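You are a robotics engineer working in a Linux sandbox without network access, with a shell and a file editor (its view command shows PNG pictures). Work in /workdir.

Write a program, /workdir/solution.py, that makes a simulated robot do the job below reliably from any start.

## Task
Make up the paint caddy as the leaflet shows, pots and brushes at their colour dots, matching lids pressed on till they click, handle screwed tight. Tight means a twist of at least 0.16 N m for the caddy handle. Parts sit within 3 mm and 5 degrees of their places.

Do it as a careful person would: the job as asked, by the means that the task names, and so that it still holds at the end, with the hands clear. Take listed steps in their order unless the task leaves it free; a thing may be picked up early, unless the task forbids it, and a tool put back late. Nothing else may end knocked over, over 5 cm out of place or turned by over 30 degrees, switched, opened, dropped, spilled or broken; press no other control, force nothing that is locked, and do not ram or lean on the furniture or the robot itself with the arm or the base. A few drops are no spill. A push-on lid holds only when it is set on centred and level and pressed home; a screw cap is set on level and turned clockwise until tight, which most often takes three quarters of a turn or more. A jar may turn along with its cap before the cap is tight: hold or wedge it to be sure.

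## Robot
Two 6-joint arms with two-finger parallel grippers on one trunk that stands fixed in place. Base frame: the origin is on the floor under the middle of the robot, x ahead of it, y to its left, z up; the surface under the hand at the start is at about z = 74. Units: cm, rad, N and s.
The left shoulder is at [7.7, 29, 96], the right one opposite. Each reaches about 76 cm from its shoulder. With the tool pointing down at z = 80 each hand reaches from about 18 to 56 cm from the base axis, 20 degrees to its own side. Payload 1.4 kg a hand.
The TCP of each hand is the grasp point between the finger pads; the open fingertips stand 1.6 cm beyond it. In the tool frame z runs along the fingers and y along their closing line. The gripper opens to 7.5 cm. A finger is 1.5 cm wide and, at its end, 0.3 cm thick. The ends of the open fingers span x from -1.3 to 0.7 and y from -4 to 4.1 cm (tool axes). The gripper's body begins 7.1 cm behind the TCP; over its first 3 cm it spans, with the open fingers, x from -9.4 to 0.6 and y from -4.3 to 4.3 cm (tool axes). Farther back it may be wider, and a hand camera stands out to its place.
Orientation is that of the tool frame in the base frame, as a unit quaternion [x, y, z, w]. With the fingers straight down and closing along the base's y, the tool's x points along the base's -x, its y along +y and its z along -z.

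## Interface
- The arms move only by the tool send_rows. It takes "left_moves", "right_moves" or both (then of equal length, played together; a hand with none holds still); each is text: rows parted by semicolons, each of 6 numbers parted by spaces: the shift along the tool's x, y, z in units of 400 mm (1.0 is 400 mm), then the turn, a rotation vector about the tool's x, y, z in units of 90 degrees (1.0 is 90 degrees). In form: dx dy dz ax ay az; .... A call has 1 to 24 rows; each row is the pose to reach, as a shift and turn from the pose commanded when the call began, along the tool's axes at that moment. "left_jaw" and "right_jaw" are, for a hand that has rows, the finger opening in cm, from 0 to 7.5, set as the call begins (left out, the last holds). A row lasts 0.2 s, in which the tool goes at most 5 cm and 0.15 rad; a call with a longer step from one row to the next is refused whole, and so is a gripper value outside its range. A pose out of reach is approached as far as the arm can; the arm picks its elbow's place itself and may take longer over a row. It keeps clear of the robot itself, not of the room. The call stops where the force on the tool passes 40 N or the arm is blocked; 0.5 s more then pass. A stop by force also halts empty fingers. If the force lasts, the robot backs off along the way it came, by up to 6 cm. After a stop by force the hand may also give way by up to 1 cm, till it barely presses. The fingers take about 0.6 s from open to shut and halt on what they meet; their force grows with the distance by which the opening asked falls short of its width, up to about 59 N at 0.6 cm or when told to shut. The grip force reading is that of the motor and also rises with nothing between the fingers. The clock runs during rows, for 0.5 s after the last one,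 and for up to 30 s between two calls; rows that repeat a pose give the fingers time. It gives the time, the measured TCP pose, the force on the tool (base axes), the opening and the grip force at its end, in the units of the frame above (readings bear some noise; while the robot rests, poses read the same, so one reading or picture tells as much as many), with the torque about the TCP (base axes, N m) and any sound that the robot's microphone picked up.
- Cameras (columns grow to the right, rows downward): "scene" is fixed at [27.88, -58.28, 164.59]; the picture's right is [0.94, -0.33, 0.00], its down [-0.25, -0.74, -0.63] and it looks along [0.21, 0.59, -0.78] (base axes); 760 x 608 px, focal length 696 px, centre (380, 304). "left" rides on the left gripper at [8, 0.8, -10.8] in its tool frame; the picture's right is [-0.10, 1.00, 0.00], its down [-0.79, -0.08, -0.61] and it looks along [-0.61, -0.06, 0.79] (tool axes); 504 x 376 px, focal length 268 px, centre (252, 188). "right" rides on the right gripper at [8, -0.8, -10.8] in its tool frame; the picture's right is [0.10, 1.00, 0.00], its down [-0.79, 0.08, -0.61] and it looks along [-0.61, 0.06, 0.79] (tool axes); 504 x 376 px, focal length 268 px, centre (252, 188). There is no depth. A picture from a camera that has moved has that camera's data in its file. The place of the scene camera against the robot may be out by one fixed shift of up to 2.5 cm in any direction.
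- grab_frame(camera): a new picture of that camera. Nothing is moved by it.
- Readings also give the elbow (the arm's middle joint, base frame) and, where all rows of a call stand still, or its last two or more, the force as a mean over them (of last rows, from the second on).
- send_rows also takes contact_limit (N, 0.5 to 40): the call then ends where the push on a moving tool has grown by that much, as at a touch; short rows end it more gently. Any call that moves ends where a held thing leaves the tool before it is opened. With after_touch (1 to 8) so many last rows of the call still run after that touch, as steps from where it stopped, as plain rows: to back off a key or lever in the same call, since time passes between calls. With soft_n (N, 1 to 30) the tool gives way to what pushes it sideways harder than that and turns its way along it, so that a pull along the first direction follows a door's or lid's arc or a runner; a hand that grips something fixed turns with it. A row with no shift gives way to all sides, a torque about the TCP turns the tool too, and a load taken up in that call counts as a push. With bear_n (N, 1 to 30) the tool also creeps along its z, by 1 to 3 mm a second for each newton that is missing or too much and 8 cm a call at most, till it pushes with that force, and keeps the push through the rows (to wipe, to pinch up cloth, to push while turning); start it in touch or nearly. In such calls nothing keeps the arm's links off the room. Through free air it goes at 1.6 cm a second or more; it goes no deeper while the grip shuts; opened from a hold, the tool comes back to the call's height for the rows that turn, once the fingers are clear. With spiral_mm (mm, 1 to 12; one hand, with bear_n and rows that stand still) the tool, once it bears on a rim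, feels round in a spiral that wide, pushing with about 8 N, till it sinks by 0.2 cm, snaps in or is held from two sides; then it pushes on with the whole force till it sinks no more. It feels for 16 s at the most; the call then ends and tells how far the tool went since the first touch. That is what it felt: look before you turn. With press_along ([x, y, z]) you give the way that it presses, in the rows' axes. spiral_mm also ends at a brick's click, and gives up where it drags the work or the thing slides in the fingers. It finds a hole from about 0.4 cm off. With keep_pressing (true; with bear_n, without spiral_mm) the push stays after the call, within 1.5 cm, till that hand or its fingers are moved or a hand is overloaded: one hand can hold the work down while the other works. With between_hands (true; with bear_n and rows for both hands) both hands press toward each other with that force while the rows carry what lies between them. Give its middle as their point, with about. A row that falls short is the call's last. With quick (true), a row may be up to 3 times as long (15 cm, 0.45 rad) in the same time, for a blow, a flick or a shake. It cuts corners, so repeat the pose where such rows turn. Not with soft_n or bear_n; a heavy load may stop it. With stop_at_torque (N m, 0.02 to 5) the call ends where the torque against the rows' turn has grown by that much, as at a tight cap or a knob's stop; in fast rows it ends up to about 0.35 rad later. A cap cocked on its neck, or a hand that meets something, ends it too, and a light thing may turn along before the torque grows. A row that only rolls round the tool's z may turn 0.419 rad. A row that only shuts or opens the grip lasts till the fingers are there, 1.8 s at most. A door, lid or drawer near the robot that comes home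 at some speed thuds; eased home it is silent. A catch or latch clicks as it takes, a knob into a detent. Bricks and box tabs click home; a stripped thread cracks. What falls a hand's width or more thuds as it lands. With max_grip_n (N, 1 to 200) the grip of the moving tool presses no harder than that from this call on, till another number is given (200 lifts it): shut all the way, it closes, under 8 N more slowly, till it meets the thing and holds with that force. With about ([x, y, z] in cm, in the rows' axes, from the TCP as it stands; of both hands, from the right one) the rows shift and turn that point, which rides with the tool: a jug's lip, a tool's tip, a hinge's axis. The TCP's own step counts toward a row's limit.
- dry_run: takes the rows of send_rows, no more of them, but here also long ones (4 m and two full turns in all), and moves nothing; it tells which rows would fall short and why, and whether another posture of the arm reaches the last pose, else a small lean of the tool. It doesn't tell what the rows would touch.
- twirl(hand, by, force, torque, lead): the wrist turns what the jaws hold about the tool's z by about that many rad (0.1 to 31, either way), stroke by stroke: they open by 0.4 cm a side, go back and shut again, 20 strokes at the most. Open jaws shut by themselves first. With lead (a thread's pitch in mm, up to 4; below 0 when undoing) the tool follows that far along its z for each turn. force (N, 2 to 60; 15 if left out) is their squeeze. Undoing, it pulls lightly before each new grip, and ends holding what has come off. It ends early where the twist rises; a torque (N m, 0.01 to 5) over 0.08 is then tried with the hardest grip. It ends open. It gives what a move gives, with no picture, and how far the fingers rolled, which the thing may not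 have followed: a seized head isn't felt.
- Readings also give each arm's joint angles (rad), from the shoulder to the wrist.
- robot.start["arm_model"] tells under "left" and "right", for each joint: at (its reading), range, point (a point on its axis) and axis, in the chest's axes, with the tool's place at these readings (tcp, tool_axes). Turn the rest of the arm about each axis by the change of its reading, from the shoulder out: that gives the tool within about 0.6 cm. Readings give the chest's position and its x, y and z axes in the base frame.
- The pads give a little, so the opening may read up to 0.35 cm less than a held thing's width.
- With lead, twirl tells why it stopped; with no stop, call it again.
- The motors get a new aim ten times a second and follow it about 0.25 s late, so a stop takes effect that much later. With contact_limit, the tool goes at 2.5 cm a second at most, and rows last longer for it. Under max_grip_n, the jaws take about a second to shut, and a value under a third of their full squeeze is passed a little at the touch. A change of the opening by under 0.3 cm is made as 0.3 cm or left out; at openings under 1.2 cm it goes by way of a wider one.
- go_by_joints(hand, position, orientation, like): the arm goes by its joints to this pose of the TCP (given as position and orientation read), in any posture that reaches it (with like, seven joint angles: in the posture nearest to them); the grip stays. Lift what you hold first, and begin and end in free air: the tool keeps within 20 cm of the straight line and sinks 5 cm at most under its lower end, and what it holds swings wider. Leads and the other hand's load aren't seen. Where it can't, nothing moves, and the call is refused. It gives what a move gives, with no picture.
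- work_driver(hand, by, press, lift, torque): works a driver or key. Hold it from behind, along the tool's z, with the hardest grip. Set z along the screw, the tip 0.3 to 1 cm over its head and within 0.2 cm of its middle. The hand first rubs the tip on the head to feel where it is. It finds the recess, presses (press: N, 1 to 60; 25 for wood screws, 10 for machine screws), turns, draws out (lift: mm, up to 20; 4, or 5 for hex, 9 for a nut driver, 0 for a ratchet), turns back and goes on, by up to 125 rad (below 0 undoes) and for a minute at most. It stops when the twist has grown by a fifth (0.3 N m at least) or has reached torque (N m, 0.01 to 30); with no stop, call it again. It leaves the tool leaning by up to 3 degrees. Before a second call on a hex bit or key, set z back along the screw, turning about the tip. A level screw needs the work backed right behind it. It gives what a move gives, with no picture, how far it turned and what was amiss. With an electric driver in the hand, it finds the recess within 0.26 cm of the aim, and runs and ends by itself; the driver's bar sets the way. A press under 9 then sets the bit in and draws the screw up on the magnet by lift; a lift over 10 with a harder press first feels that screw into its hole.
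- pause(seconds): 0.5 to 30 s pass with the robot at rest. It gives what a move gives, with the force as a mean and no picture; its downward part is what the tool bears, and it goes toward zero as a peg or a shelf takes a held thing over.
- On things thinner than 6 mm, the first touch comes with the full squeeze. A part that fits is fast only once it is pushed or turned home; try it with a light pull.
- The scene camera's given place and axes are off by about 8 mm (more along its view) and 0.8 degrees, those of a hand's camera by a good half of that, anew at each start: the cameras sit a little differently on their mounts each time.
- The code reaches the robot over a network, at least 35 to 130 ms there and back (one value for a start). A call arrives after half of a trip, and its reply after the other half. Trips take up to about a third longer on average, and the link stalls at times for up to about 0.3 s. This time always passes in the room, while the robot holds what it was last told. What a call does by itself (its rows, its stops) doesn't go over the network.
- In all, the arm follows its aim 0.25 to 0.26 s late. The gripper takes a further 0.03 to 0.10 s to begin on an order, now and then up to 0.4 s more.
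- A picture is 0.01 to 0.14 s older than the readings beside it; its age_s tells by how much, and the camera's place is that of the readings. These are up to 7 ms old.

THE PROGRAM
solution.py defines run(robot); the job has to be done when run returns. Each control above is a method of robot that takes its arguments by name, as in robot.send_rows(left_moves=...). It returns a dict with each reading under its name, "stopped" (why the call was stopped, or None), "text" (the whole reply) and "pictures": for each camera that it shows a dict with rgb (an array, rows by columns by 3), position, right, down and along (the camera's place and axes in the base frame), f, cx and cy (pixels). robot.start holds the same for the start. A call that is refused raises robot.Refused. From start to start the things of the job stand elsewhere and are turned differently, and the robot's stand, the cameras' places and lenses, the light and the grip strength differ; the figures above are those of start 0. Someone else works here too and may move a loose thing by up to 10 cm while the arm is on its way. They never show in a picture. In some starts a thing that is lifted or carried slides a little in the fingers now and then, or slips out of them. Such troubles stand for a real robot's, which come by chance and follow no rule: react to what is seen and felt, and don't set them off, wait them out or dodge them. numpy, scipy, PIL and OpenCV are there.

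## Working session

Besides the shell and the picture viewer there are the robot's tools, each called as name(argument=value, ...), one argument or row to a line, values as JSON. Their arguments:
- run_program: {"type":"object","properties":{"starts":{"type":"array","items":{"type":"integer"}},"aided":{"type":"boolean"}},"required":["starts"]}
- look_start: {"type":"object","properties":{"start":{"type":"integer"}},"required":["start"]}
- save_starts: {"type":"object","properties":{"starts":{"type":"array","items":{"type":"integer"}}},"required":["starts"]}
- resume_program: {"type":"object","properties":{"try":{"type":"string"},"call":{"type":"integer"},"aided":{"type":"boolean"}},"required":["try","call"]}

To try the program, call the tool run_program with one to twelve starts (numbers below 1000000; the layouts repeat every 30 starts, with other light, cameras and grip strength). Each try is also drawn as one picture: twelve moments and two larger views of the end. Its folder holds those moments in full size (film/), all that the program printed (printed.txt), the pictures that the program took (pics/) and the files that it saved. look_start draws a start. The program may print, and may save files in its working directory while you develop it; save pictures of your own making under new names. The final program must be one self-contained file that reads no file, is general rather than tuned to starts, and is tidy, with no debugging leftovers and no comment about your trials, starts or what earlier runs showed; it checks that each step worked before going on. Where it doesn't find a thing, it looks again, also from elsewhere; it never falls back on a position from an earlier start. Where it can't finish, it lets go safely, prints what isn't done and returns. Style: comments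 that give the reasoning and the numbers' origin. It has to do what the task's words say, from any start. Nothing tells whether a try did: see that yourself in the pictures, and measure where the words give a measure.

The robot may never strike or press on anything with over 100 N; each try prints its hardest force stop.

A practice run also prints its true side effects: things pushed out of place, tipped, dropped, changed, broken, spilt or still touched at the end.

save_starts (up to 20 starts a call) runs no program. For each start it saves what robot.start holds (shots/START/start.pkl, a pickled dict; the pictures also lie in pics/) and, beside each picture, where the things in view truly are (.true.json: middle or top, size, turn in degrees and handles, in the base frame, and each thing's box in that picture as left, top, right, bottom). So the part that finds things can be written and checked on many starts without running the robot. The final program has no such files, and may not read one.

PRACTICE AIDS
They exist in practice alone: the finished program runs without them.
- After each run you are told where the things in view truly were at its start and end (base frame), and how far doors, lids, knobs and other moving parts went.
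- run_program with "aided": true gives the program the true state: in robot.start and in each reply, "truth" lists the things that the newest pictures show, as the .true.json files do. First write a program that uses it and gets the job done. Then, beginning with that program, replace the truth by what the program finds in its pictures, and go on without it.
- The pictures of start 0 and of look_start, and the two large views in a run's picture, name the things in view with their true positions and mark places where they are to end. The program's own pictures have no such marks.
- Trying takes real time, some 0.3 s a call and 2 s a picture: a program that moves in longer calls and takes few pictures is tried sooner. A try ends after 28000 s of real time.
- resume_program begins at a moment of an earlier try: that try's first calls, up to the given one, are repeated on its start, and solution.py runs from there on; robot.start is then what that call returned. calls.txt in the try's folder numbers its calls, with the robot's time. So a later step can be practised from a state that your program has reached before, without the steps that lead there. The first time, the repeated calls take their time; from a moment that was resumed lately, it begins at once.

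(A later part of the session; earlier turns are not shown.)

```bash
cd /workdir/dev; cat src/80_skills.py
```

```text
# ---------------------------------------------------------------- handling

class Hands(Bench):
    """Picking up, carrying and putting in."""

    def rests(self, thing, away=()):
        """Poses on free, flat ground where the thing can be set down to be taken anew, well clear of the things `away`."""
        caddy, size = self.caddy, thing.size
        P = np.array(list(itertools.product(np.arange(27, 60, 3.0), np.arange(-48, 58, 3.0), [0.0])))
        P[:, 2] = caddy.ground(P)
        others = [o for o in self.fixtures() + self.standing([thing]) if not getattr(o, 'ground', False)]
        room = np.min([o.distance(P + UP) for o in others] + [norm(P - o.p, axis=1) - 12 for o in away]
                      + [-caddy.inside(P, DECK_BOX), np.abs(caddy.inside(P, MAT_BOX)) + 1.5], 0)
        spots = []
        for p in P[np.argsort(-room)][:np.sum(room > size + 2)]:
            if all(norm(p - spot) > 9 for spot in spots):
                spots.append(p)
        poses = []
        if thing.kind in ('pot', 'lid', 'beaker'):
            poses += [(p + thing.shape.half * UP, np.eye(3)) for p in spots]
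        if thing.R[2, 2] < 0.7 or not poses:
            poses += [(p + height * UP, R) for p in spots for height, R in thing.lying(12)]
        return poses

    def pick(self, thing, hop):
        """Takes the thing and lifts it; False if a close look shows that the grasp has to be chosen anew."""
        arm, grip, held = hop.arm, hop.grip, in_hand(hop.grip, np.array(hop.lean))

        def tool():
            R = thing.R @ aim(hop.azimuth, hop.lean)
            return thing.p - R @ held[0], R
        p, R = tool()
        self.travel(arm, arm.path(p + 5 * way_out(R), R), min(grip.width + OPENING + 1, 7.5))
        view = self.look(arm)
        self.review(view, thing)
        if not self.confirm(view, thing) or any(norm(t.p - thing.p) < 16 for t in self.strays()):
            return False
        p, R = tool()
        tips = p + np.vstack([finger(side, grip.width)[:4] for side in (-1, 1)]) @ R.T
        # The thing rests on the ground, so its height in the picture tells how far the arm's model is off here.
        foot = np.vstack(thing.hulls())
        rise = np.clip(np.min(foot[:, 2] - self.caddy.ground(foot)), -0.6, 0.6) if thing.kind == 'lid' else 0
        height = np.min(tips[:, 2] - self.caddy.ground(tips)) - rise
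        p = p + max(0.2 - height, 0) * UP
        for goal in (p + 1.5 * way_out(R), p):
            arm.move(arm.line(goal, R), jaw=grip.width + OPENING)
            if norm(arm.pose()[0] - goal) > 1.3:
                thing.lost = True
                self.withdraw(arm, grip.width + OPENING)
                raise Trouble('the hand met something on its way to the %s' % thing.name)
        arm.trim(np.zeros(3), p, 0.12, 2)
        if height < 0.35:  # a flat thing: the ground sets the height better than the arm can
            arm.press(np.tile(arm.path(p - 0.3 * UP, R), (3, 1)), np.array(grip.pad), -1.0 * UP)
        at = arm.pose()[0] - p
        arm.grip(0, max_grip_n=grip.force)
        arm.send([arm.command] * 3)
        if DEBUG: print('  at', at, 'gap', arm.gap, arm.reply[arm.side + '_gripper_force'])
        p, R = arm.pose()
        if not grip.width - 0.5 < arm.gap < grip.width + 0.3:
            gap, thing.lost = arm.gap, True
            self.withdraw(arm, grip.width + OPENING)
            raise Trouble('the fingers shut to %.1f cm, not on the %s' % (gap, thing.name))
        thing.held, arm.load = ((R.T @ (thing.p - p)) * [1, 0, 1], held[1]), thing
        thing.grip, thing.views, thing.barren, thing.placed = grip, [], [], False
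        arm.move(arm.line(p + grip.lift * UP, R))
        self.feel(arm, self.look(arm))
        return True

    def holds(self, arm):
        return arm.gap > arm.load.grip.width - 0.55

    def feel(self, arm, view):
        """Measures how the load lies in the fingers, from the hand's own picture."""
        thing = arm.load
        if not self.holds(arm):
            raise Trouble('the %s is no longer in the fingers' % thing.name)
        views, (p, R), pad = [view.seen_from(*view.tool)], thing.held, np.array(thing.grip.pad)

        def fitted(angle, slide):
            swing = rot('y', rad(angle))
            fit = align(views, thing.shape.outline, pad + swing @ (p - pad) + slide, swing @ R, spread((0.3, 0.1, 0.3), 2), (5, 3, 2, 2))
            # Rims and highlights offer false matches, so a change has to be worth it: 1.2 % more edges for each degree.
            return fit.matched / (fit.visible + 10) - 0.012 * deg(norm(rotvec(fit.R @ R.T))) - 0.06 * norm(fit.p - p), fit
        # It may have slid along the pads, or turned between them.
        slides = np.vstack([0 * UP, ring(0.3, 4) @ rot('x', np.pi / 2).T, -0.7 * R[:, 2], -1.2 * R[:, 2]])
        score, fit = max((fitted(0, slide) for slide in slides), key=lambda option: option[0])
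        if score < 0.75:
            score, fit = max([(score, fit)] + [fitted(angle, slide) for angle in (-5, 5, -10, 10, -16, 16, -24, 24) for slide in slides[:5]],
                             key=lambda option: option[0])
        if DEBUG: print('  held', fit.matched, fit.visible, (fit.p - thing.held[0]).round(2), deg(rotvec(fit.R @ thing.held[1].T)).round(1))
        thing.held = fit.p, fit.R

    def facing(self, arm, p, R, tilt=0):
        """The axes R, spun about their z so that the arm can best hold its load there as it now lies in the fingers."""
        thing = arm.load
        cost = postures(arm, thing.grip, p, R, [part[None] for part in thing.held], self.fixtures() + self.standing(), tilt, 0)[0]
        if not np.isfinite(cost.min()):
            raise Trouble('the %s cannot be put there as it lies in the fingers' % thing.name)
        return R @ rot('z', rad(AZIMUTHS[cost.argmin()]))

    def withdraw(self, arm, jaw):
        arm.relax()
        arm.grip(jaw)
        arm.send([arm.command] * 2)
        arm.back_off(way_out(arm.pose()[1]), 4)

    def let_go(self, arm):
        thing = arm.load
        thing.p, thing.R = arm.load_pose()
        arm.load = thing.held = None
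        self.withdraw(arm, thing.grip.width + 1.1)

    def set_down(self, arm, p, R):
        thing, rest = arm.load, (p, R)
        R = self.facing(arm, p, R)
        self.travel(arm, arm.path(*arm.tool_for(p + 3 * UP, R)))
        self.feel(arm, self.look(arm))
        tcp, axes = arm.tool_for(p, R)
        tips = tcp + finger(1, arm.gap)[:4] @ axes.T
        p = p + max(self.caddy.ground(p) - tips[:, 2].min(), 0) * UP  # the fingertips may meet the ground first
        arm.move(arm.line(*arm.tool_for(p + 0.5 * UP, R)))
        arm.press(arm.line(*arm.tool_for(p - 0.1 * UP, R), 0.3), thing.held[0], -1.5 * UP)
        if DEBUG: print('  down', (arm.load_pose()[0] - p).round(2))
        self.let_go(arm)
        thing.p, thing.R = np.r_[thing.p[:2], rest[0][2]], rest[1]

    # -- into the caddy

    def goal(self, thing):
        """Its pose when the hand lets go of it."""
        return self.caddy.at(thing.home, SEAT[thing.kind] + (0.7 if thing.kind in ('pot', 'beaker') else 0)), self.caddy.R

    def hook(self, arm, level, start, stages):
        """Brings a round thing to a seat that is hardly wider than it. It leans toward the hand, so that its near edge
        dips in first; drawn against the seat's wall, that edge centres it as it is righted.

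        Each stage gives steps of (shift ahead, height of that edge over `level`, share of the lean) and the push (N)
        downward and ahead. Returns the height over `level` at which the thing's foot has come to rest.
        """
        thing = arm.load
        radius, half, tilt = thing.shape.radius, thing.shape.half, TILTS[thing.kind]
        R = self.facing(arm, *self.goal(thing), tilt)
        ahead, edge = R[:, 0], np.array([-radius, 0, -half])

        def tool(caddy, shift, height, lean):
            axes = R @ rot('y', -rad(lean * tilt))
            return arm.tool_for(caddy.at(thing.home, level + height) + (shift - radius) * ahead - axes @ edge, axes)
        self.travel(arm, arm.path(*tool(self.caddy, start[0], 3, 1)))
        view = self.look(arm)
        self.feel(arm, view)
        caddy, point = view.caddy, thing.held[0] + thing.held[1] @ edge
        arm.move(arm.line(*tool(caddy, *start, 1)))
        arm.trim(point, caddy.at(thing.home) + (start[0] - radius) * ahead, 0.1)

        def where():
            p, axes = arm.load_pose()
            at = (p + axes @ edge - caddy.at(thing.home, level)) @ R + [radius, 0, 0]
            return at.round(2), deg(rotvec(R.T @ axes)).round(1)
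        if DEBUG: print('  over', *where())
        for steps, down, forth in stages:
            arm.press(np.array([arm.path(*tool(caddy, *step)) for step in steps]), point, forth * ahead - down * UP)
            if DEBUG and thing.kind == 'lid': print('   ', *where())
        if DEBUG: print('  in', *where())
        return arm.load_pose()[0][2] - half - caddy.at(thing.home, level)[2]

    def sink(self, arm):
        """Lowers a pot or the beaker 1.4 cm into its well; from there it slides to the bottom."""
        stages = ((((0.33, 0.2, 1), (0.33, -0.1, 1), (0.33, -0.3, 1)), 1.5, 0),
                  (((0.23, -0.35, 1), (0.13, -0.4, 1), (0.03, -0.5, 1), (0.03, -0.6, 1)), 2.5, -1.5),
                  (((0.03, -0.7, 0.7), (0.03, -0.8, 0.4), (0, -1, 0), (0, -1.4, 0)), 2.5, -0.5))
        if self.hook(arm, DECK, (0.33, 0.5), stages) > -1:
            raise Trouble('the %s did not go into its well' % arm.load.name)

    def cap(self, arm):
        """Sets the lid over the neck of its pot, centred and level, and presses it, harder each time, till it is heard to snap."""
        lid = arm.load
        stages = ((((-0.3, 0.7, 1), (-0.3, 0.4, 1), (-0.3, 0.2, 1)), 1.5, 0),
                  (((-0.2, 0.1, 1), (-0.1, 0.05, 1), (0, 0, 1), (0.05, 0, 1)), 2, 1.5),
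                  (((0.05, 0, 0.7), (0.05, 0, 0.4), (0, 0, 0), (0, 0, 0)), 2.5, 0.7))
        arm.heard = ''
        # Over the neck it rests 0.1 cm above its seat, on the rim 0.5 cm.
        if self.hook(arm, SEAT['lid'] - lid.shape.half, (-0.3, 1.1), stages) > 0.36:
            raise Trouble('the %s does not go over the neck of its pot' % lid.name)
        p, R = arm.load_pose()
        seated = arm.path(*arm.tool_for(p - 0.3 * UP, upright(R[:, 2]).T @ R))
        for force in (13, 19):
            ramp = np.r_[np.linspace(3, force, 6)[1:], force, force, force, np.linspace(force, 3, 4)[1:]]
            arm.press(np.tile(seated, (len(ramp), 1)), lid.held[0], -ramp[:, None] * UP)
            if DEBUG: print('  pressed', force, arm.load_pose()[0] - p, arm.load_pose()[1][:, 2], 'snap' in arm.heard)
            lid.fast = 'snap' in arm.heard or 'click' in arm.heard
            if lid.fast:
                return
        raise Trouble('the %s did not click' % lid.name)

    def watch(self, arm):
        """Has the other hand measure the load against the caddy, from two sides if it can. The load's place in the fingers
        is set to suit, which takes up the errors of the holding arm's model."""
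        thing, other = arm.load, self.other(arm)
        p, R = arm.load_pose()
        foot = p - R[:, 2] * thing.shape.half
        views = []
        for slope, swing in ((52, -35), (52, 35), (35, 0), (65, 70), (65, -70)):
            if len(views) < 2:
                views += self.peek(other, foot, 24, slope, swing, 7.5, hiding=self.known() + self.other_arm(other), unlike=views)
        if not views:
            raise Trouble('the %s cannot be watched' % thing.name)
        views = [view.covered([hull for t in self.known() if norm((t.p - view.p)[:2]) < norm((p - view.p)[:2]) for hull in t.hulls()])
                 .seen_from(view.caddy.p, view.caddy.R) for view in views]
        p, R = self.caddy.local(p), self.caddy.R.T @ R
        starts = [0 * UP] + list(ring(0.5, 4)) + [0.6 * UP, -0.6 * UP, -1.2 * UP]
        fit = max((align(views, thing.shape.outline, p + shift, R, spread(0.5, 3), (7, 5, 3, 2, 2)) for shift in starts),
                  key=lambda fit: fit.matched - 10 * norm(fit.p - p))
        if DEBUG: print('  watched', len(views), fit.matched, fit.visible, fit.p - p, deg(rotvec(fit.R @ R.T)), [(fit.p - v.p).round(0) for v in views], 'mid', fit.p - np.r_[thing.home, 0]); tell(self, thing)
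        if fit.matched < max(40, 0.5 * fit.visible):
            raise Trouble('the %s is not seen where it should be' % thing.name)
        tcp, axes = arm.pose()
        thing.held = axes.T @ (self.caddy.p + self.caddy.R @ fit.p - tcp), axes.T @ self.caddy.R @ fit.R

    def stick(self, arm, top, least):
        """Brings the foot of a slim thing down on its place, which begins at the height `top`, till it is `least` cm in."""
        thing = arm.load
        half = thing.shape.half
        R = self.facing(arm, *self.goal(thing))

        def tool(height, shift=0 * UP):
            return arm.tool_for(self.caddy.at(thing.home, top + height + half) + R @ shift, R)

        def foot():
            p, axes = arm.load_pose()
            return (p - half * axes[:, 2] - self.caddy.at(thing.home, top)) @ R
        self.travel(arm, arm.path(*tool(2.5)))
        self.feel(arm, self.look(arm))
        for shift in np.vstack([0 * UP, 0 * UP, ring(0.2, 4)[[0, 2, 1, 3]]]):
            # A miss may have turned it in the fingers, so it is measured anew each time.
            arm.move(arm.line(*tool(1.5)))
            self.watch(arm)
            point = thing.held[0] - half * thing.held[1][:, 2]
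            arm.move(arm.line(*tool(0.5, shift)))
            arm.trim(point, self.caddy.at(thing.home) + R @ shift, 0.05)
            if DEBUG: print('  over', foot(), deg(rotvec(R.T @ arm.load_pose()[1])))
            for heights, force in (((0.3, 0.1, -0.1, -0.3), 0.7), ((-0.5, -0.7, -0.9, -0.9), 1.5)):
                arm.press(np.array([arm.path(*tool(height, shift)) for height in heights]), point, -force * UP)
                if DEBUG: print('  in', foot(), np.round(arm.reply[arm.side + '_force']))
            if foot()[2] < -least and thing.kind == 'handle':  # it sinks just as well beside its stud
                self.watch(arm)
                if DEBUG: print('  foot', foot())
            if foot()[2] < -least and norm(foot()[:2]) < 0.65:
                return tool, point, foot
        raise Trouble('the %s did not go into its place' % thing.name)

    def plant(self, arm):
        """Stands a brush in its hole and takes it down to the bottom."""
        brush = arm.load
        tool, point, foot = self.stick(arm, DECK, 0.5)
        bottom = SEAT['brush'] - brush.shape.half - DECK
        for heights in np.array_split(np.arange(-1, bottom - 0.3, -0.25), 2):
            arm.press(np.array([arm.path(*tool(height)) for height in heights]), point, -2 * UP)
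            if DEBUG: print('  in', foot(), np.round(arm.reply[arm.side + '_force']))
        if foot()[2] > bottom + 0.7:
            raise Trouble('the %s sticks in its hole' % brush.name)

    def stroke(self, arm):
        """The readings, 2.5 degrees apart, at which the hand goes round the handle clockwise, and which of them it is at."""
        handle = arm.load
        R = arm.load_pose()[1]
        angles = np.arange(120, -121, -2.5)
        R = rot('z', np.arctan2(R[1, 0], R[0, 0]) + rad(angles)) @ handle.held[1].T
        q = arm.readings_for(self.caddy.at(STUD, SEAT['handle'] + 0.25) - R @ handle.held[0], R)
        free = (arm.kin.margin(q) > 0.08) & (clearance(arm, q, hand_balls(arm, 4.6, False), self.obstacles(arm)) > 0.8)
        stretches, now = ndimage.label(free | (angles == 0))[0], len(angles) // 2
        stretch = np.flatnonzero((stretches == stretches[now]) & (np.abs(angles) <= 65))
        if DEBUG: print('  range', angles[stretch[[0, -1]]])
        if len(stretch) < 12:
            raise Trouble('there is no room to turn the handle')
        return q[stretch], now - stretch[0]

    def screw(self, arm):
        """Sets the handle on its stud and turns it clockwise, stroke by stroke, till it is tight.

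        At a squeeze of 30 N the pads slip on the knob at about 0.45 N m: well over the 0.16 N m asked for, and half of
        what would turn the caddy. So the grip serves as a slipping clutch.
        """
        _, point, _ = self.stick(arm, DECK + 1.3, 0.4)
        q, now = self.stroke(arm)
        turned, twists, friction = 0, [0, 0, 0], None

        def advance(count, push):
            arm.press(q[now + 2:now + 2 * count + 1:2], point, -push * UP)
            if DEBUG and 'heard' in arm.reply['text']: print([l for l in arm.reply['text'].split('\n') if 'heard' in l])
            return min(count, (len(q) - 1 - now) // 2) * 2, arm.reply[arm.side + '_moment'][2]
        arm.grip(0, max_grip_n=30)
        while turned < 3000:  # the thread takes a little over four turns
            if now + 2 < len(q):
                steps, moment = advance(1 if twists[-1] > 0.12 else 5, 3 if turned < 360 else 1)
                now, turned = now + steps, turned + 2.5 * steps
                twists.append(0 if friction is None else moment - friction)
                if np.mean(twists[-4:]) > 0.24 and min(twists[-3:]) > 0.16:
                    if DEBUG: print('  tight', turned, np.array(twists[-12:]), friction)
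                    arm.load.fast = True
                    return
                continue
            if DEBUG: print('  turn', turned, np.array(twists[-4:]))
            arm.relax()
            arm.grip(4.6)
            arm.move(q[:now][::-3])
            if friction is None:  # the joints' friction shows in the moment too, so it is measured in a stroke with open fingers
                now, moments = 0, []
                while now + 2 < len(q):
                    steps, moment = advance(3, 0)
                    now, moments = now + steps, moments + [moment]
                friction = np.median(moments)
                arm.move(q[:now][::-3])
            arm.move(q[:1])
            now = 0
            arm.grip(0, max_grip_n=30)
            arm.send([arm.command] * 2)
            if not self.holds(arm):
                break
        raise Trouble('the handle does not get tight')
```

```bash
cd /workdir/dev; cat src/70_bench.py
```

```text
# ---------------------------------------------------------------- the work place

class Bench:
    """What is known of the work place, and the arms' ways through it."""

    def __init__(self, robot):
        self.robot = robot
        self.arms = {side: Arm(robot, side) for side in ('left', 'right')}
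        self.things = {(kind, colour): Thing(kind, colour) for kind, colour in KIT}
        self.caddy = self.finder = None
        self.rack = []
        self.surveyed = False

    def other(self, arm):
        return self.arms['left' if arm.side == 'right' else 'right']

    # -- what is in the way

    def fixtures(self):
        found = []
        if self.caddy:
            caddy, (p, R) = self.caddy, self.caddy.mat
            found.append(Box(caddy.p, caddy.R, (*DECK_BOX[0], -4), (*DECK_BOX[1], 0), ground=True))
            found.append(Box(p, R, (*MAT_BOX[0], -6), (*MAT_BOX[1], MAT - DECK), ground=True))
            found.append(Box(p, R, (22, -50, -4), (40, 50, 40)))  # the leaflet's stand behind the mat
            found += [Ball(caddy.at(STUD, DECK + 0.8), 0.5), Ball(p + R @ np.r_[PEG, MAT + 0.9 - DECK], 0.45)]
        if not self.surveyed:  # anything as tall as a brush may stand anywhere
            found.append(Box(np.zeros(3), np.eye(3), (18, -80, 60), (90, 80, MAT + 17)))
        return found + self.rack

    def standing(self, but=()):
        """The things that have been seen and are in no hand."""
        return [thing for thing in self.things.values() if thing.p is not None and thing.held is None and thing not in but]

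    def known(self, but=()):
        return [thing for thing in self.standing(but) if not thing.lost]

    def loads(self):
        for arm in self.arms.values():
            if arm.load:
                arm.load.p, arm.load.R = arm.load_pose()
        return [arm.load for arm in self.arms.values() if arm.load]

    def other_arm(self, arm):
        other = self.other(arm)
        p, R = other.pose()
        hand = [Ball(p + R @ b[:3], b[3]) for b in np.array([(-1, 0, -1, 4.5), (-4, 0, -8, 8), (-4, 0, -15, 5), (8, 0, -12, 3)])]
        return hand + [Ball(middle, radius + 1) for middle, radius in zip(arm_middles(*other.chain(other.q)[:2]), ARM_RADII)]

    def obstacles(self, arm):
        return self.other_arm(arm) + self.fixtures() + self.standing() + [load for load in self.loads() if load is not arm.load]

    def travel(self, arm, goal, jaw=None):
        arm.move(route(arm, goal, self.obstacles(arm), max(jaw or 0, arm.gap)), jaw=jaw)

    def park(self, arm):
        """Draws the arm back to its own side, clear of the other's work and of the table."""
        side = np.sign(arm.kin.base[1])
        goal = arm.kin.solve(arm.kin.base + [24, 16 * side, 5], aim(35 * side, 5))
        if np.abs(goal - arm.q).max() > 0.1:
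            self.travel(arm, goal)

    # -- looking

    def viewpoint(self, arm, target, distance, slope, swing=0, roll=0, hiding=(), unlike=()):
        """Readings at which the camera sees `target` in the free half of its picture, from about that distance, that
        many degrees off the vertical and that far round from the line to the shoulder. Nothing `hiding` may stand in
        the way, and the line of sight has to differ by 28 degrees from that of the views `unlike`."""
        radial = deg(np.arctan2(*(target - arm.kin.base)[1::-1]))
        grid = np.array(list(itertools.product(range(-60, 61, 15), range(-30, 41, 6), (-10, 0, 10), (0.85, 1, 1.15, 1.35, 1.6))))
        sight = unit(arm.mount[1] @ [0, -0.2, 1])  # 11 degrees above the picture's middle, as the fingers fill the bottom
        R = aim(radial + swing + grid[:, 0], slope - deg(np.arccos(sight[2])) + grid[:, 1], roll + grid[:, 2])
        q = arm.readings_for(target - R @ arm.mount[0] - (R @ sight) * distance * grid[:, 3:], R)
        cost = (grid[:, 0] / 30) ** 2 + (grid[:, 1] / 14) ** 2 + (grid[:, 2] / 15) ** 2 + (np.log(grid[:, 3]) / 0.22) ** 2
        rays = target - (R @ sight)[:, None] * np.arange(1.5, 0.8 * distance, 0.7)[:, None]
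        open_view = np.min([o.distance(rays).min(1) for o in hiding] + [np.ones(len(q))], 0) > 0.4
        for view in unlike:
            open_view &= R @ sight @ unit(target - view.p) < np.cos(rad(28))
        order = [i for i in np.argsort(cost) if open_view[i] and arm.kin.margin(q[i]) >= 0.08]
        obstacles = self.obstacles(arm)
        for i in range(0, min(len(order), 400), 40):
            some = q[order[i:i + 40]]
            clear = clearance(arm, some, hand_balls(arm, 7.5), obstacles) > 2.5
            if clear.any():
                return some[clear][0]
        raise Trouble('no place to look from')

    def look(self, arm, rough=False):
        """A picture; where it shows the caddy, it also refines the arm's model and tells if the caddy has been shifted."""
        view = arm.look()
        self.loads()
        for hull in hand_hulls(self.other(arm)):
            if ((hull - view.p) @ view.R[:, 2]).min() > 1:
                view.cover(hull)
        view.caddy = self.caddy
        if not self.caddy:
            return view
        free = view.covered([hull for thing in self.known() + self.loads() for hull in thing.hulls()])
        fit = self.caddy.measure(free, False)
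        if fit.matched < (0.8 if rough else 0.6) * fit.visible and (rough or fit.visible > 120):
            fit = max(fit, self.caddy.measure(free, True), key=lambda fit: fit.matched)
        if DEBUG > 1 or DEBUG and fit.visible > 60 and fit.matched < .7 * fit.visible: print('  look', arm.side, fit.matched, fit.visible)
        if fit.matched > max(50, 0.6 * fit.visible) and (rough or not self.shifted(free, fit)):
            arm.note(view, fit, self.caddy.p, self.caddy.R)
            arm.locate(view)
            # What the model still misses is the same for the caddy and the hand in this picture, and drops out.
            free.p, free.R = view.p, view.R
            view.caddy = copy.copy(self.caddy)
            view.caddy.p, view.caddy.R = align([free], self.caddy.outline, self.caddy.p, self.caddy.R,
                                               spread((0.25, 0.25, 0.15), (0.25, 0.25, 0.4)), (5, 3, 2, 2), 7)[:2]
        return view

    def shifted(self, view, fit):
        """Whether the caddy seems farther off than the arm's model errs. Where the picture shows enough of it to be sure,
        it is taken there with all that is in it, and the step under way is broken off."""
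        caddy = self.caddy
        level = align([view], caddy.outline, np.r_[fit.p[:2], DECK], rot('z', np.arctan2(fit.R[1, 0], fit.R[0, 0])),
                      spread((2, 2, 0.1), (0.2, 0.2, 5)), (7, 4, 3, 2, 2), 7)
        shift = norm((level.p + Caddy.corners() @ level.R.T - caddy.p - Caddy.corners() @ caddy.R.T)[:, :2], axis=1).max()
        if DEBUG and shift > .5: print('  caddy shift %.2f' % shift, level.p - caddy.p, level.matched, fit.matched, fit.visible)
        if shift > 0.8 and level.matched > max(130, 0.9 * fit.matched, 0.78 * fit.visible):
            caddy.p, caddy.R = np.r_[level.p[:2], DECK], rot('z', np.arctan2(level.R[1, 0], level.R[0, 0]))
            for thing in self.things.values():
                if thing.placed:
                    self.seat(thing)
            if self.surveyed:
                raise Trouble('the caddy has been shifted by %.0f cm' % shift)
        return shift > 0.8

    def seat(self, thing):
        thing.p, thing.R = self.caddy.at(thing.home, SEAT[thing.kind]), np.eye(3)
        thing.placed, thing.lost, thing.views = True, False, []

    # -- the first look round

    def find_caddy(self):
        """Looks for the caddy from the scene camera and, if an arm is in the way, from the hands."""
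        left, right = self.arms.values()
        for arm, y in ((None, 0), (left, 15), (right, -10), (left, 35), (right, -30)):
            if arm:
                self.park(self.other(arm))
                self.travel(arm, self.viewpoint(arm, np.array([50, y, DECK]), 42, 35))
            view = arm.look() if arm else View(self.robot.grab_frame(camera='scene')['pictures']['scene'])
            score, xy, heading = Caddy.search(view, (50, 0), 45, rad(np.arange(-180, 180, 6)))
            fit = Caddy(xy, heading).measure(view, True)
            if score > 0.4 and fit.matched > max(200, 0.7 * fit.visible):
                ray = fit.p - view.p
                self.caddy = Caddy((view.p + ray * (DECK - view.p[2]) / ray[2])[:2], np.arctan2(fit.R[1, 0], fit.R[0, 0]))
                return
        raise Trouble('the caddy is not to be seen')

    def calibrate(self, arm):
        """Looks at the caddy in postures that differ in every joint, with the fingers at several openings."""
        self.park(self.other(arm))
        middle = self.caddy.at(DECK_BOX.mean(0))
        views = []
        for distance, slope, swing, roll, jaw in ((40, 35, 0, 0, 7.5), (36, 30, 40, 15, 3.5), (34, 55, 20, -20, 0.0),
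                                                  (36, 35, -40, -10, 5.5), (42, 60, -15, 20, 1.5), (32, 45, 0, 0, 0.0)):
            views += self.peek(arm, middle, distance, slope, swing, jaw, rough=True, roll=roll)
            if len(views) in (1, 4):
                arm.fit_fingers(views)
        arm.fit_fingers(views)
        if len(arm.sightings) < 4:
            raise Trouble('the %s hand does not see the caddy well enough' % arm.side)
        return views

    def peek(self, arm, target, distance, slope, swing, jaw=0, rough=False, **wishes):
        """A list with one picture of `target`, or with none if the hand can't get there."""
        try:
            goal = self.viewpoint(arm, target, distance, slope, swing, **wishes)
            path = route(arm, goal, self.obstacles(arm), max(jaw, arm.gap))
        except Trouble:
            return []
        arm.move(path, jaw=jaw)
        return [self.look(arm, rough)]

    def scan(self, arm):
        """Pictures of the arm's half of the table, each part of it from two directions at least."""
        self.park(self.other(arm))
        side, (p, R) = np.sign(arm.kin.base[1]), self.caddy.mat
        return [view for x, y, slope, swing in ((-20, 12, 15, 0), (-22, 34, 15, 0), (-6, 40, 30, -25), (10, 34, 42, 20), (10, 22, 42, -25), (-6, 22, 25, 25))
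                for view in self.peek(arm, p + R @ (x, side * y - 4, MAT - DECK), 34, slope, side * swing)]

    def read_dots(self, views):
        """Gives each pot, lid and brush the well or hole whose dot has its colour."""
        for kinds, colours, places, dots in ((('pot', 'lid'), PAINTS, WELLS, WELL_DOTS), (('brush',), BRUSHES, HOLES, HOLE_DOTS)):
            P = np.array([self.caddy.at(dot) for dot in dots])
            tones = np.array([np.where(view.shows(view.project(P))[:, None], self.finder.tones(view).at(view.project(P)), np.nan) for view in views])
            wanted = np.array([Tones.of(colour) for colour in colours])
            # Least squares: the wood that blurs into the small dots shifts them all alike, and so changes nothing.
            misses = np.sum((wanted[:, None] - np.nanmedian(tones, 0)) ** 2, -1)
            if DEBUG: print('dots', linear_sum_assignment(misses)[1], misses.round(2).tolist() if len(dots) == 3 else '')
            for colour, i in zip(colours, linear_sum_assignment(misses)[1]):
                for kind in kinds:
                    self.things[kind, colour].home = places[i]
        self.things['beaker', 'grey'].home, self.things['handle', 'brown'].home = BEAKER_WELL, STUD

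    def find_rack(self):
        """The brushes' rack, a block of 12 by 3 by 3 cm, lies along the row of those that stand in it."""
        feet = np.array([t.p for t in self.known() if t.kind == 'brush' and t.R[2, 2] > 0.9 and not t.placed])
        if len(feet) == 3 or len(feet) == 2 and not self.rack:
            along = max((b - a for a, b in itertools.combinations(feet, 2)), key=norm)
            half = 6 if len(feet) == 3 else 8
            self.rack = [Box(np.r_[feet.mean(0)[:2], MAT], rot('z', np.arctan2(along[1], along[0])), (-half, -1.5, 0), (half, 1.5, 3))]

    def survey(self):
        if not self.caddy:
            self.find_caddy()
        views = [view for side in ('right', 'left') for step in (self.calibrate, self.scan) for view in step(self.arms[side])]
        for view in views:
            view.arm.locate(view)
        self.finder = Finder(self.caddy, views)
        self.read_dots(views)
        missing = self.finder.assign(views, list(self.things.values()), self.caddy.p, 80, [])
        if missing:
            self.finder.assign(self.scan(self.arms['left']) + self.scan(self.arms['right']), missing, self.caddy.p, 80, self.known())
        self.find_rack()
        self.surveyed = True

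    # -- keeping track

    def search(self, thing):
        """Finds a thing that is not where it was: first round that place, then all over the table."""
        if DEBUG: print('search', thing.name)
        near = self.caddy.p if thing.p is None else np.r_[thing.p[:2], min(thing.p[2], self.caddy.ground(thing.p) + 4)]
        views, arms = [], sorted(self.arms.values(), key=lambda arm: norm(arm.kin.base - near))
        for arm in arms:
            self.park(self.other(arm))
            for distance, slope, swing in ((32, 30, -25), (32, 45, 25), (40, 15, 0)):
                views += self.peek(arm, near, distance, slope, swing, 7.5)
                if len(views) > 1 and not self.finder.assign(views, [thing], near, 22, self.known(), 0.55):
                    return self.find_rack()
            views += self.scan(arm)
            if not self.finder.assign(views, [thing], self.caddy.p, 80, self.known(), 0.5 if arm is arms[0] else SURE):
                return self.find_rack()
        thing.missed += 1
        raise Trouble('the %s is not to be seen' % thing.name)

    def strays(self):
        """The things that may stand in the way unseen; one that a search has already missed is let be."""
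        return [thing for thing in self.standing() if thing.lost and not thing.missed]

    def review(self, view, target):
        """Marks the things near `target` that should plainly show in this picture and do not."""
        for thing in self.known([target]):
            if not thing.placed and norm(thing.p - target.p) < 16:
                others = self.known([thing])
                for seeing in self.finder.seeing([view], thing.p, others):
                    if seeing.shows(seeing.project(thing.shape.outline(seeing, thing.p, thing.R)[0])).mean() > 0.8:
                        score = self.finder.follow(view, thing, others)[0]
                        thing.lost = score < 0.3
                        if DEBUG and score < .45: print('  review', thing.name, '%.2f' % score)

    def confirm(self, view, thing):
        """Fits the thing in a close picture. False if it is gone, or lies so differently that the grasp has to be chosen anew."""
        finder, others, before = self.finder, self.known([thing]), (thing.p, thing.R)
        score, p, R = finder.follow(view, thing, others)
        if DEBUG: print('  confirm %.2f' % score, p - thing.p, deg(rotvec(R @ thing.R.T)))
        if score < 0.3:
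            thing.lost = True
            finder.assign([view], [thing], thing.p, 13, others, 0.6)
            return False
        # One picture from near by, with the earlier ones from other sides, tells best how it stands.
        views = [view] + (thing.views[:3] if norm(p - thing.p) < 1.3 else [])
        same = finder.refine(views, thing, p, R, others, 0.3)[0] + 0.04
        for rival, q, axes in finder.candidates(views, thing, p, 2, others):
            if rival > same and axes[:, 2] @ R[:, 2] < 0.98:
                if DEBUG: print('  rival %.2f %.2f' % (rival, same), q - p, axes[:, 2])
                _, p, R = finder.refine([view], thing, q, axes, others, 0.4)
                same = rival
        axis = R[:, 2] @ before[1]
        thing.p, thing.R, thing.views = p, before[1] @ upright(axis), views  # the grasp's azimuth counts from the old axes
        return norm(p - before[0]) < 0.8 and axis[2] > np.cos(rad(10))
```

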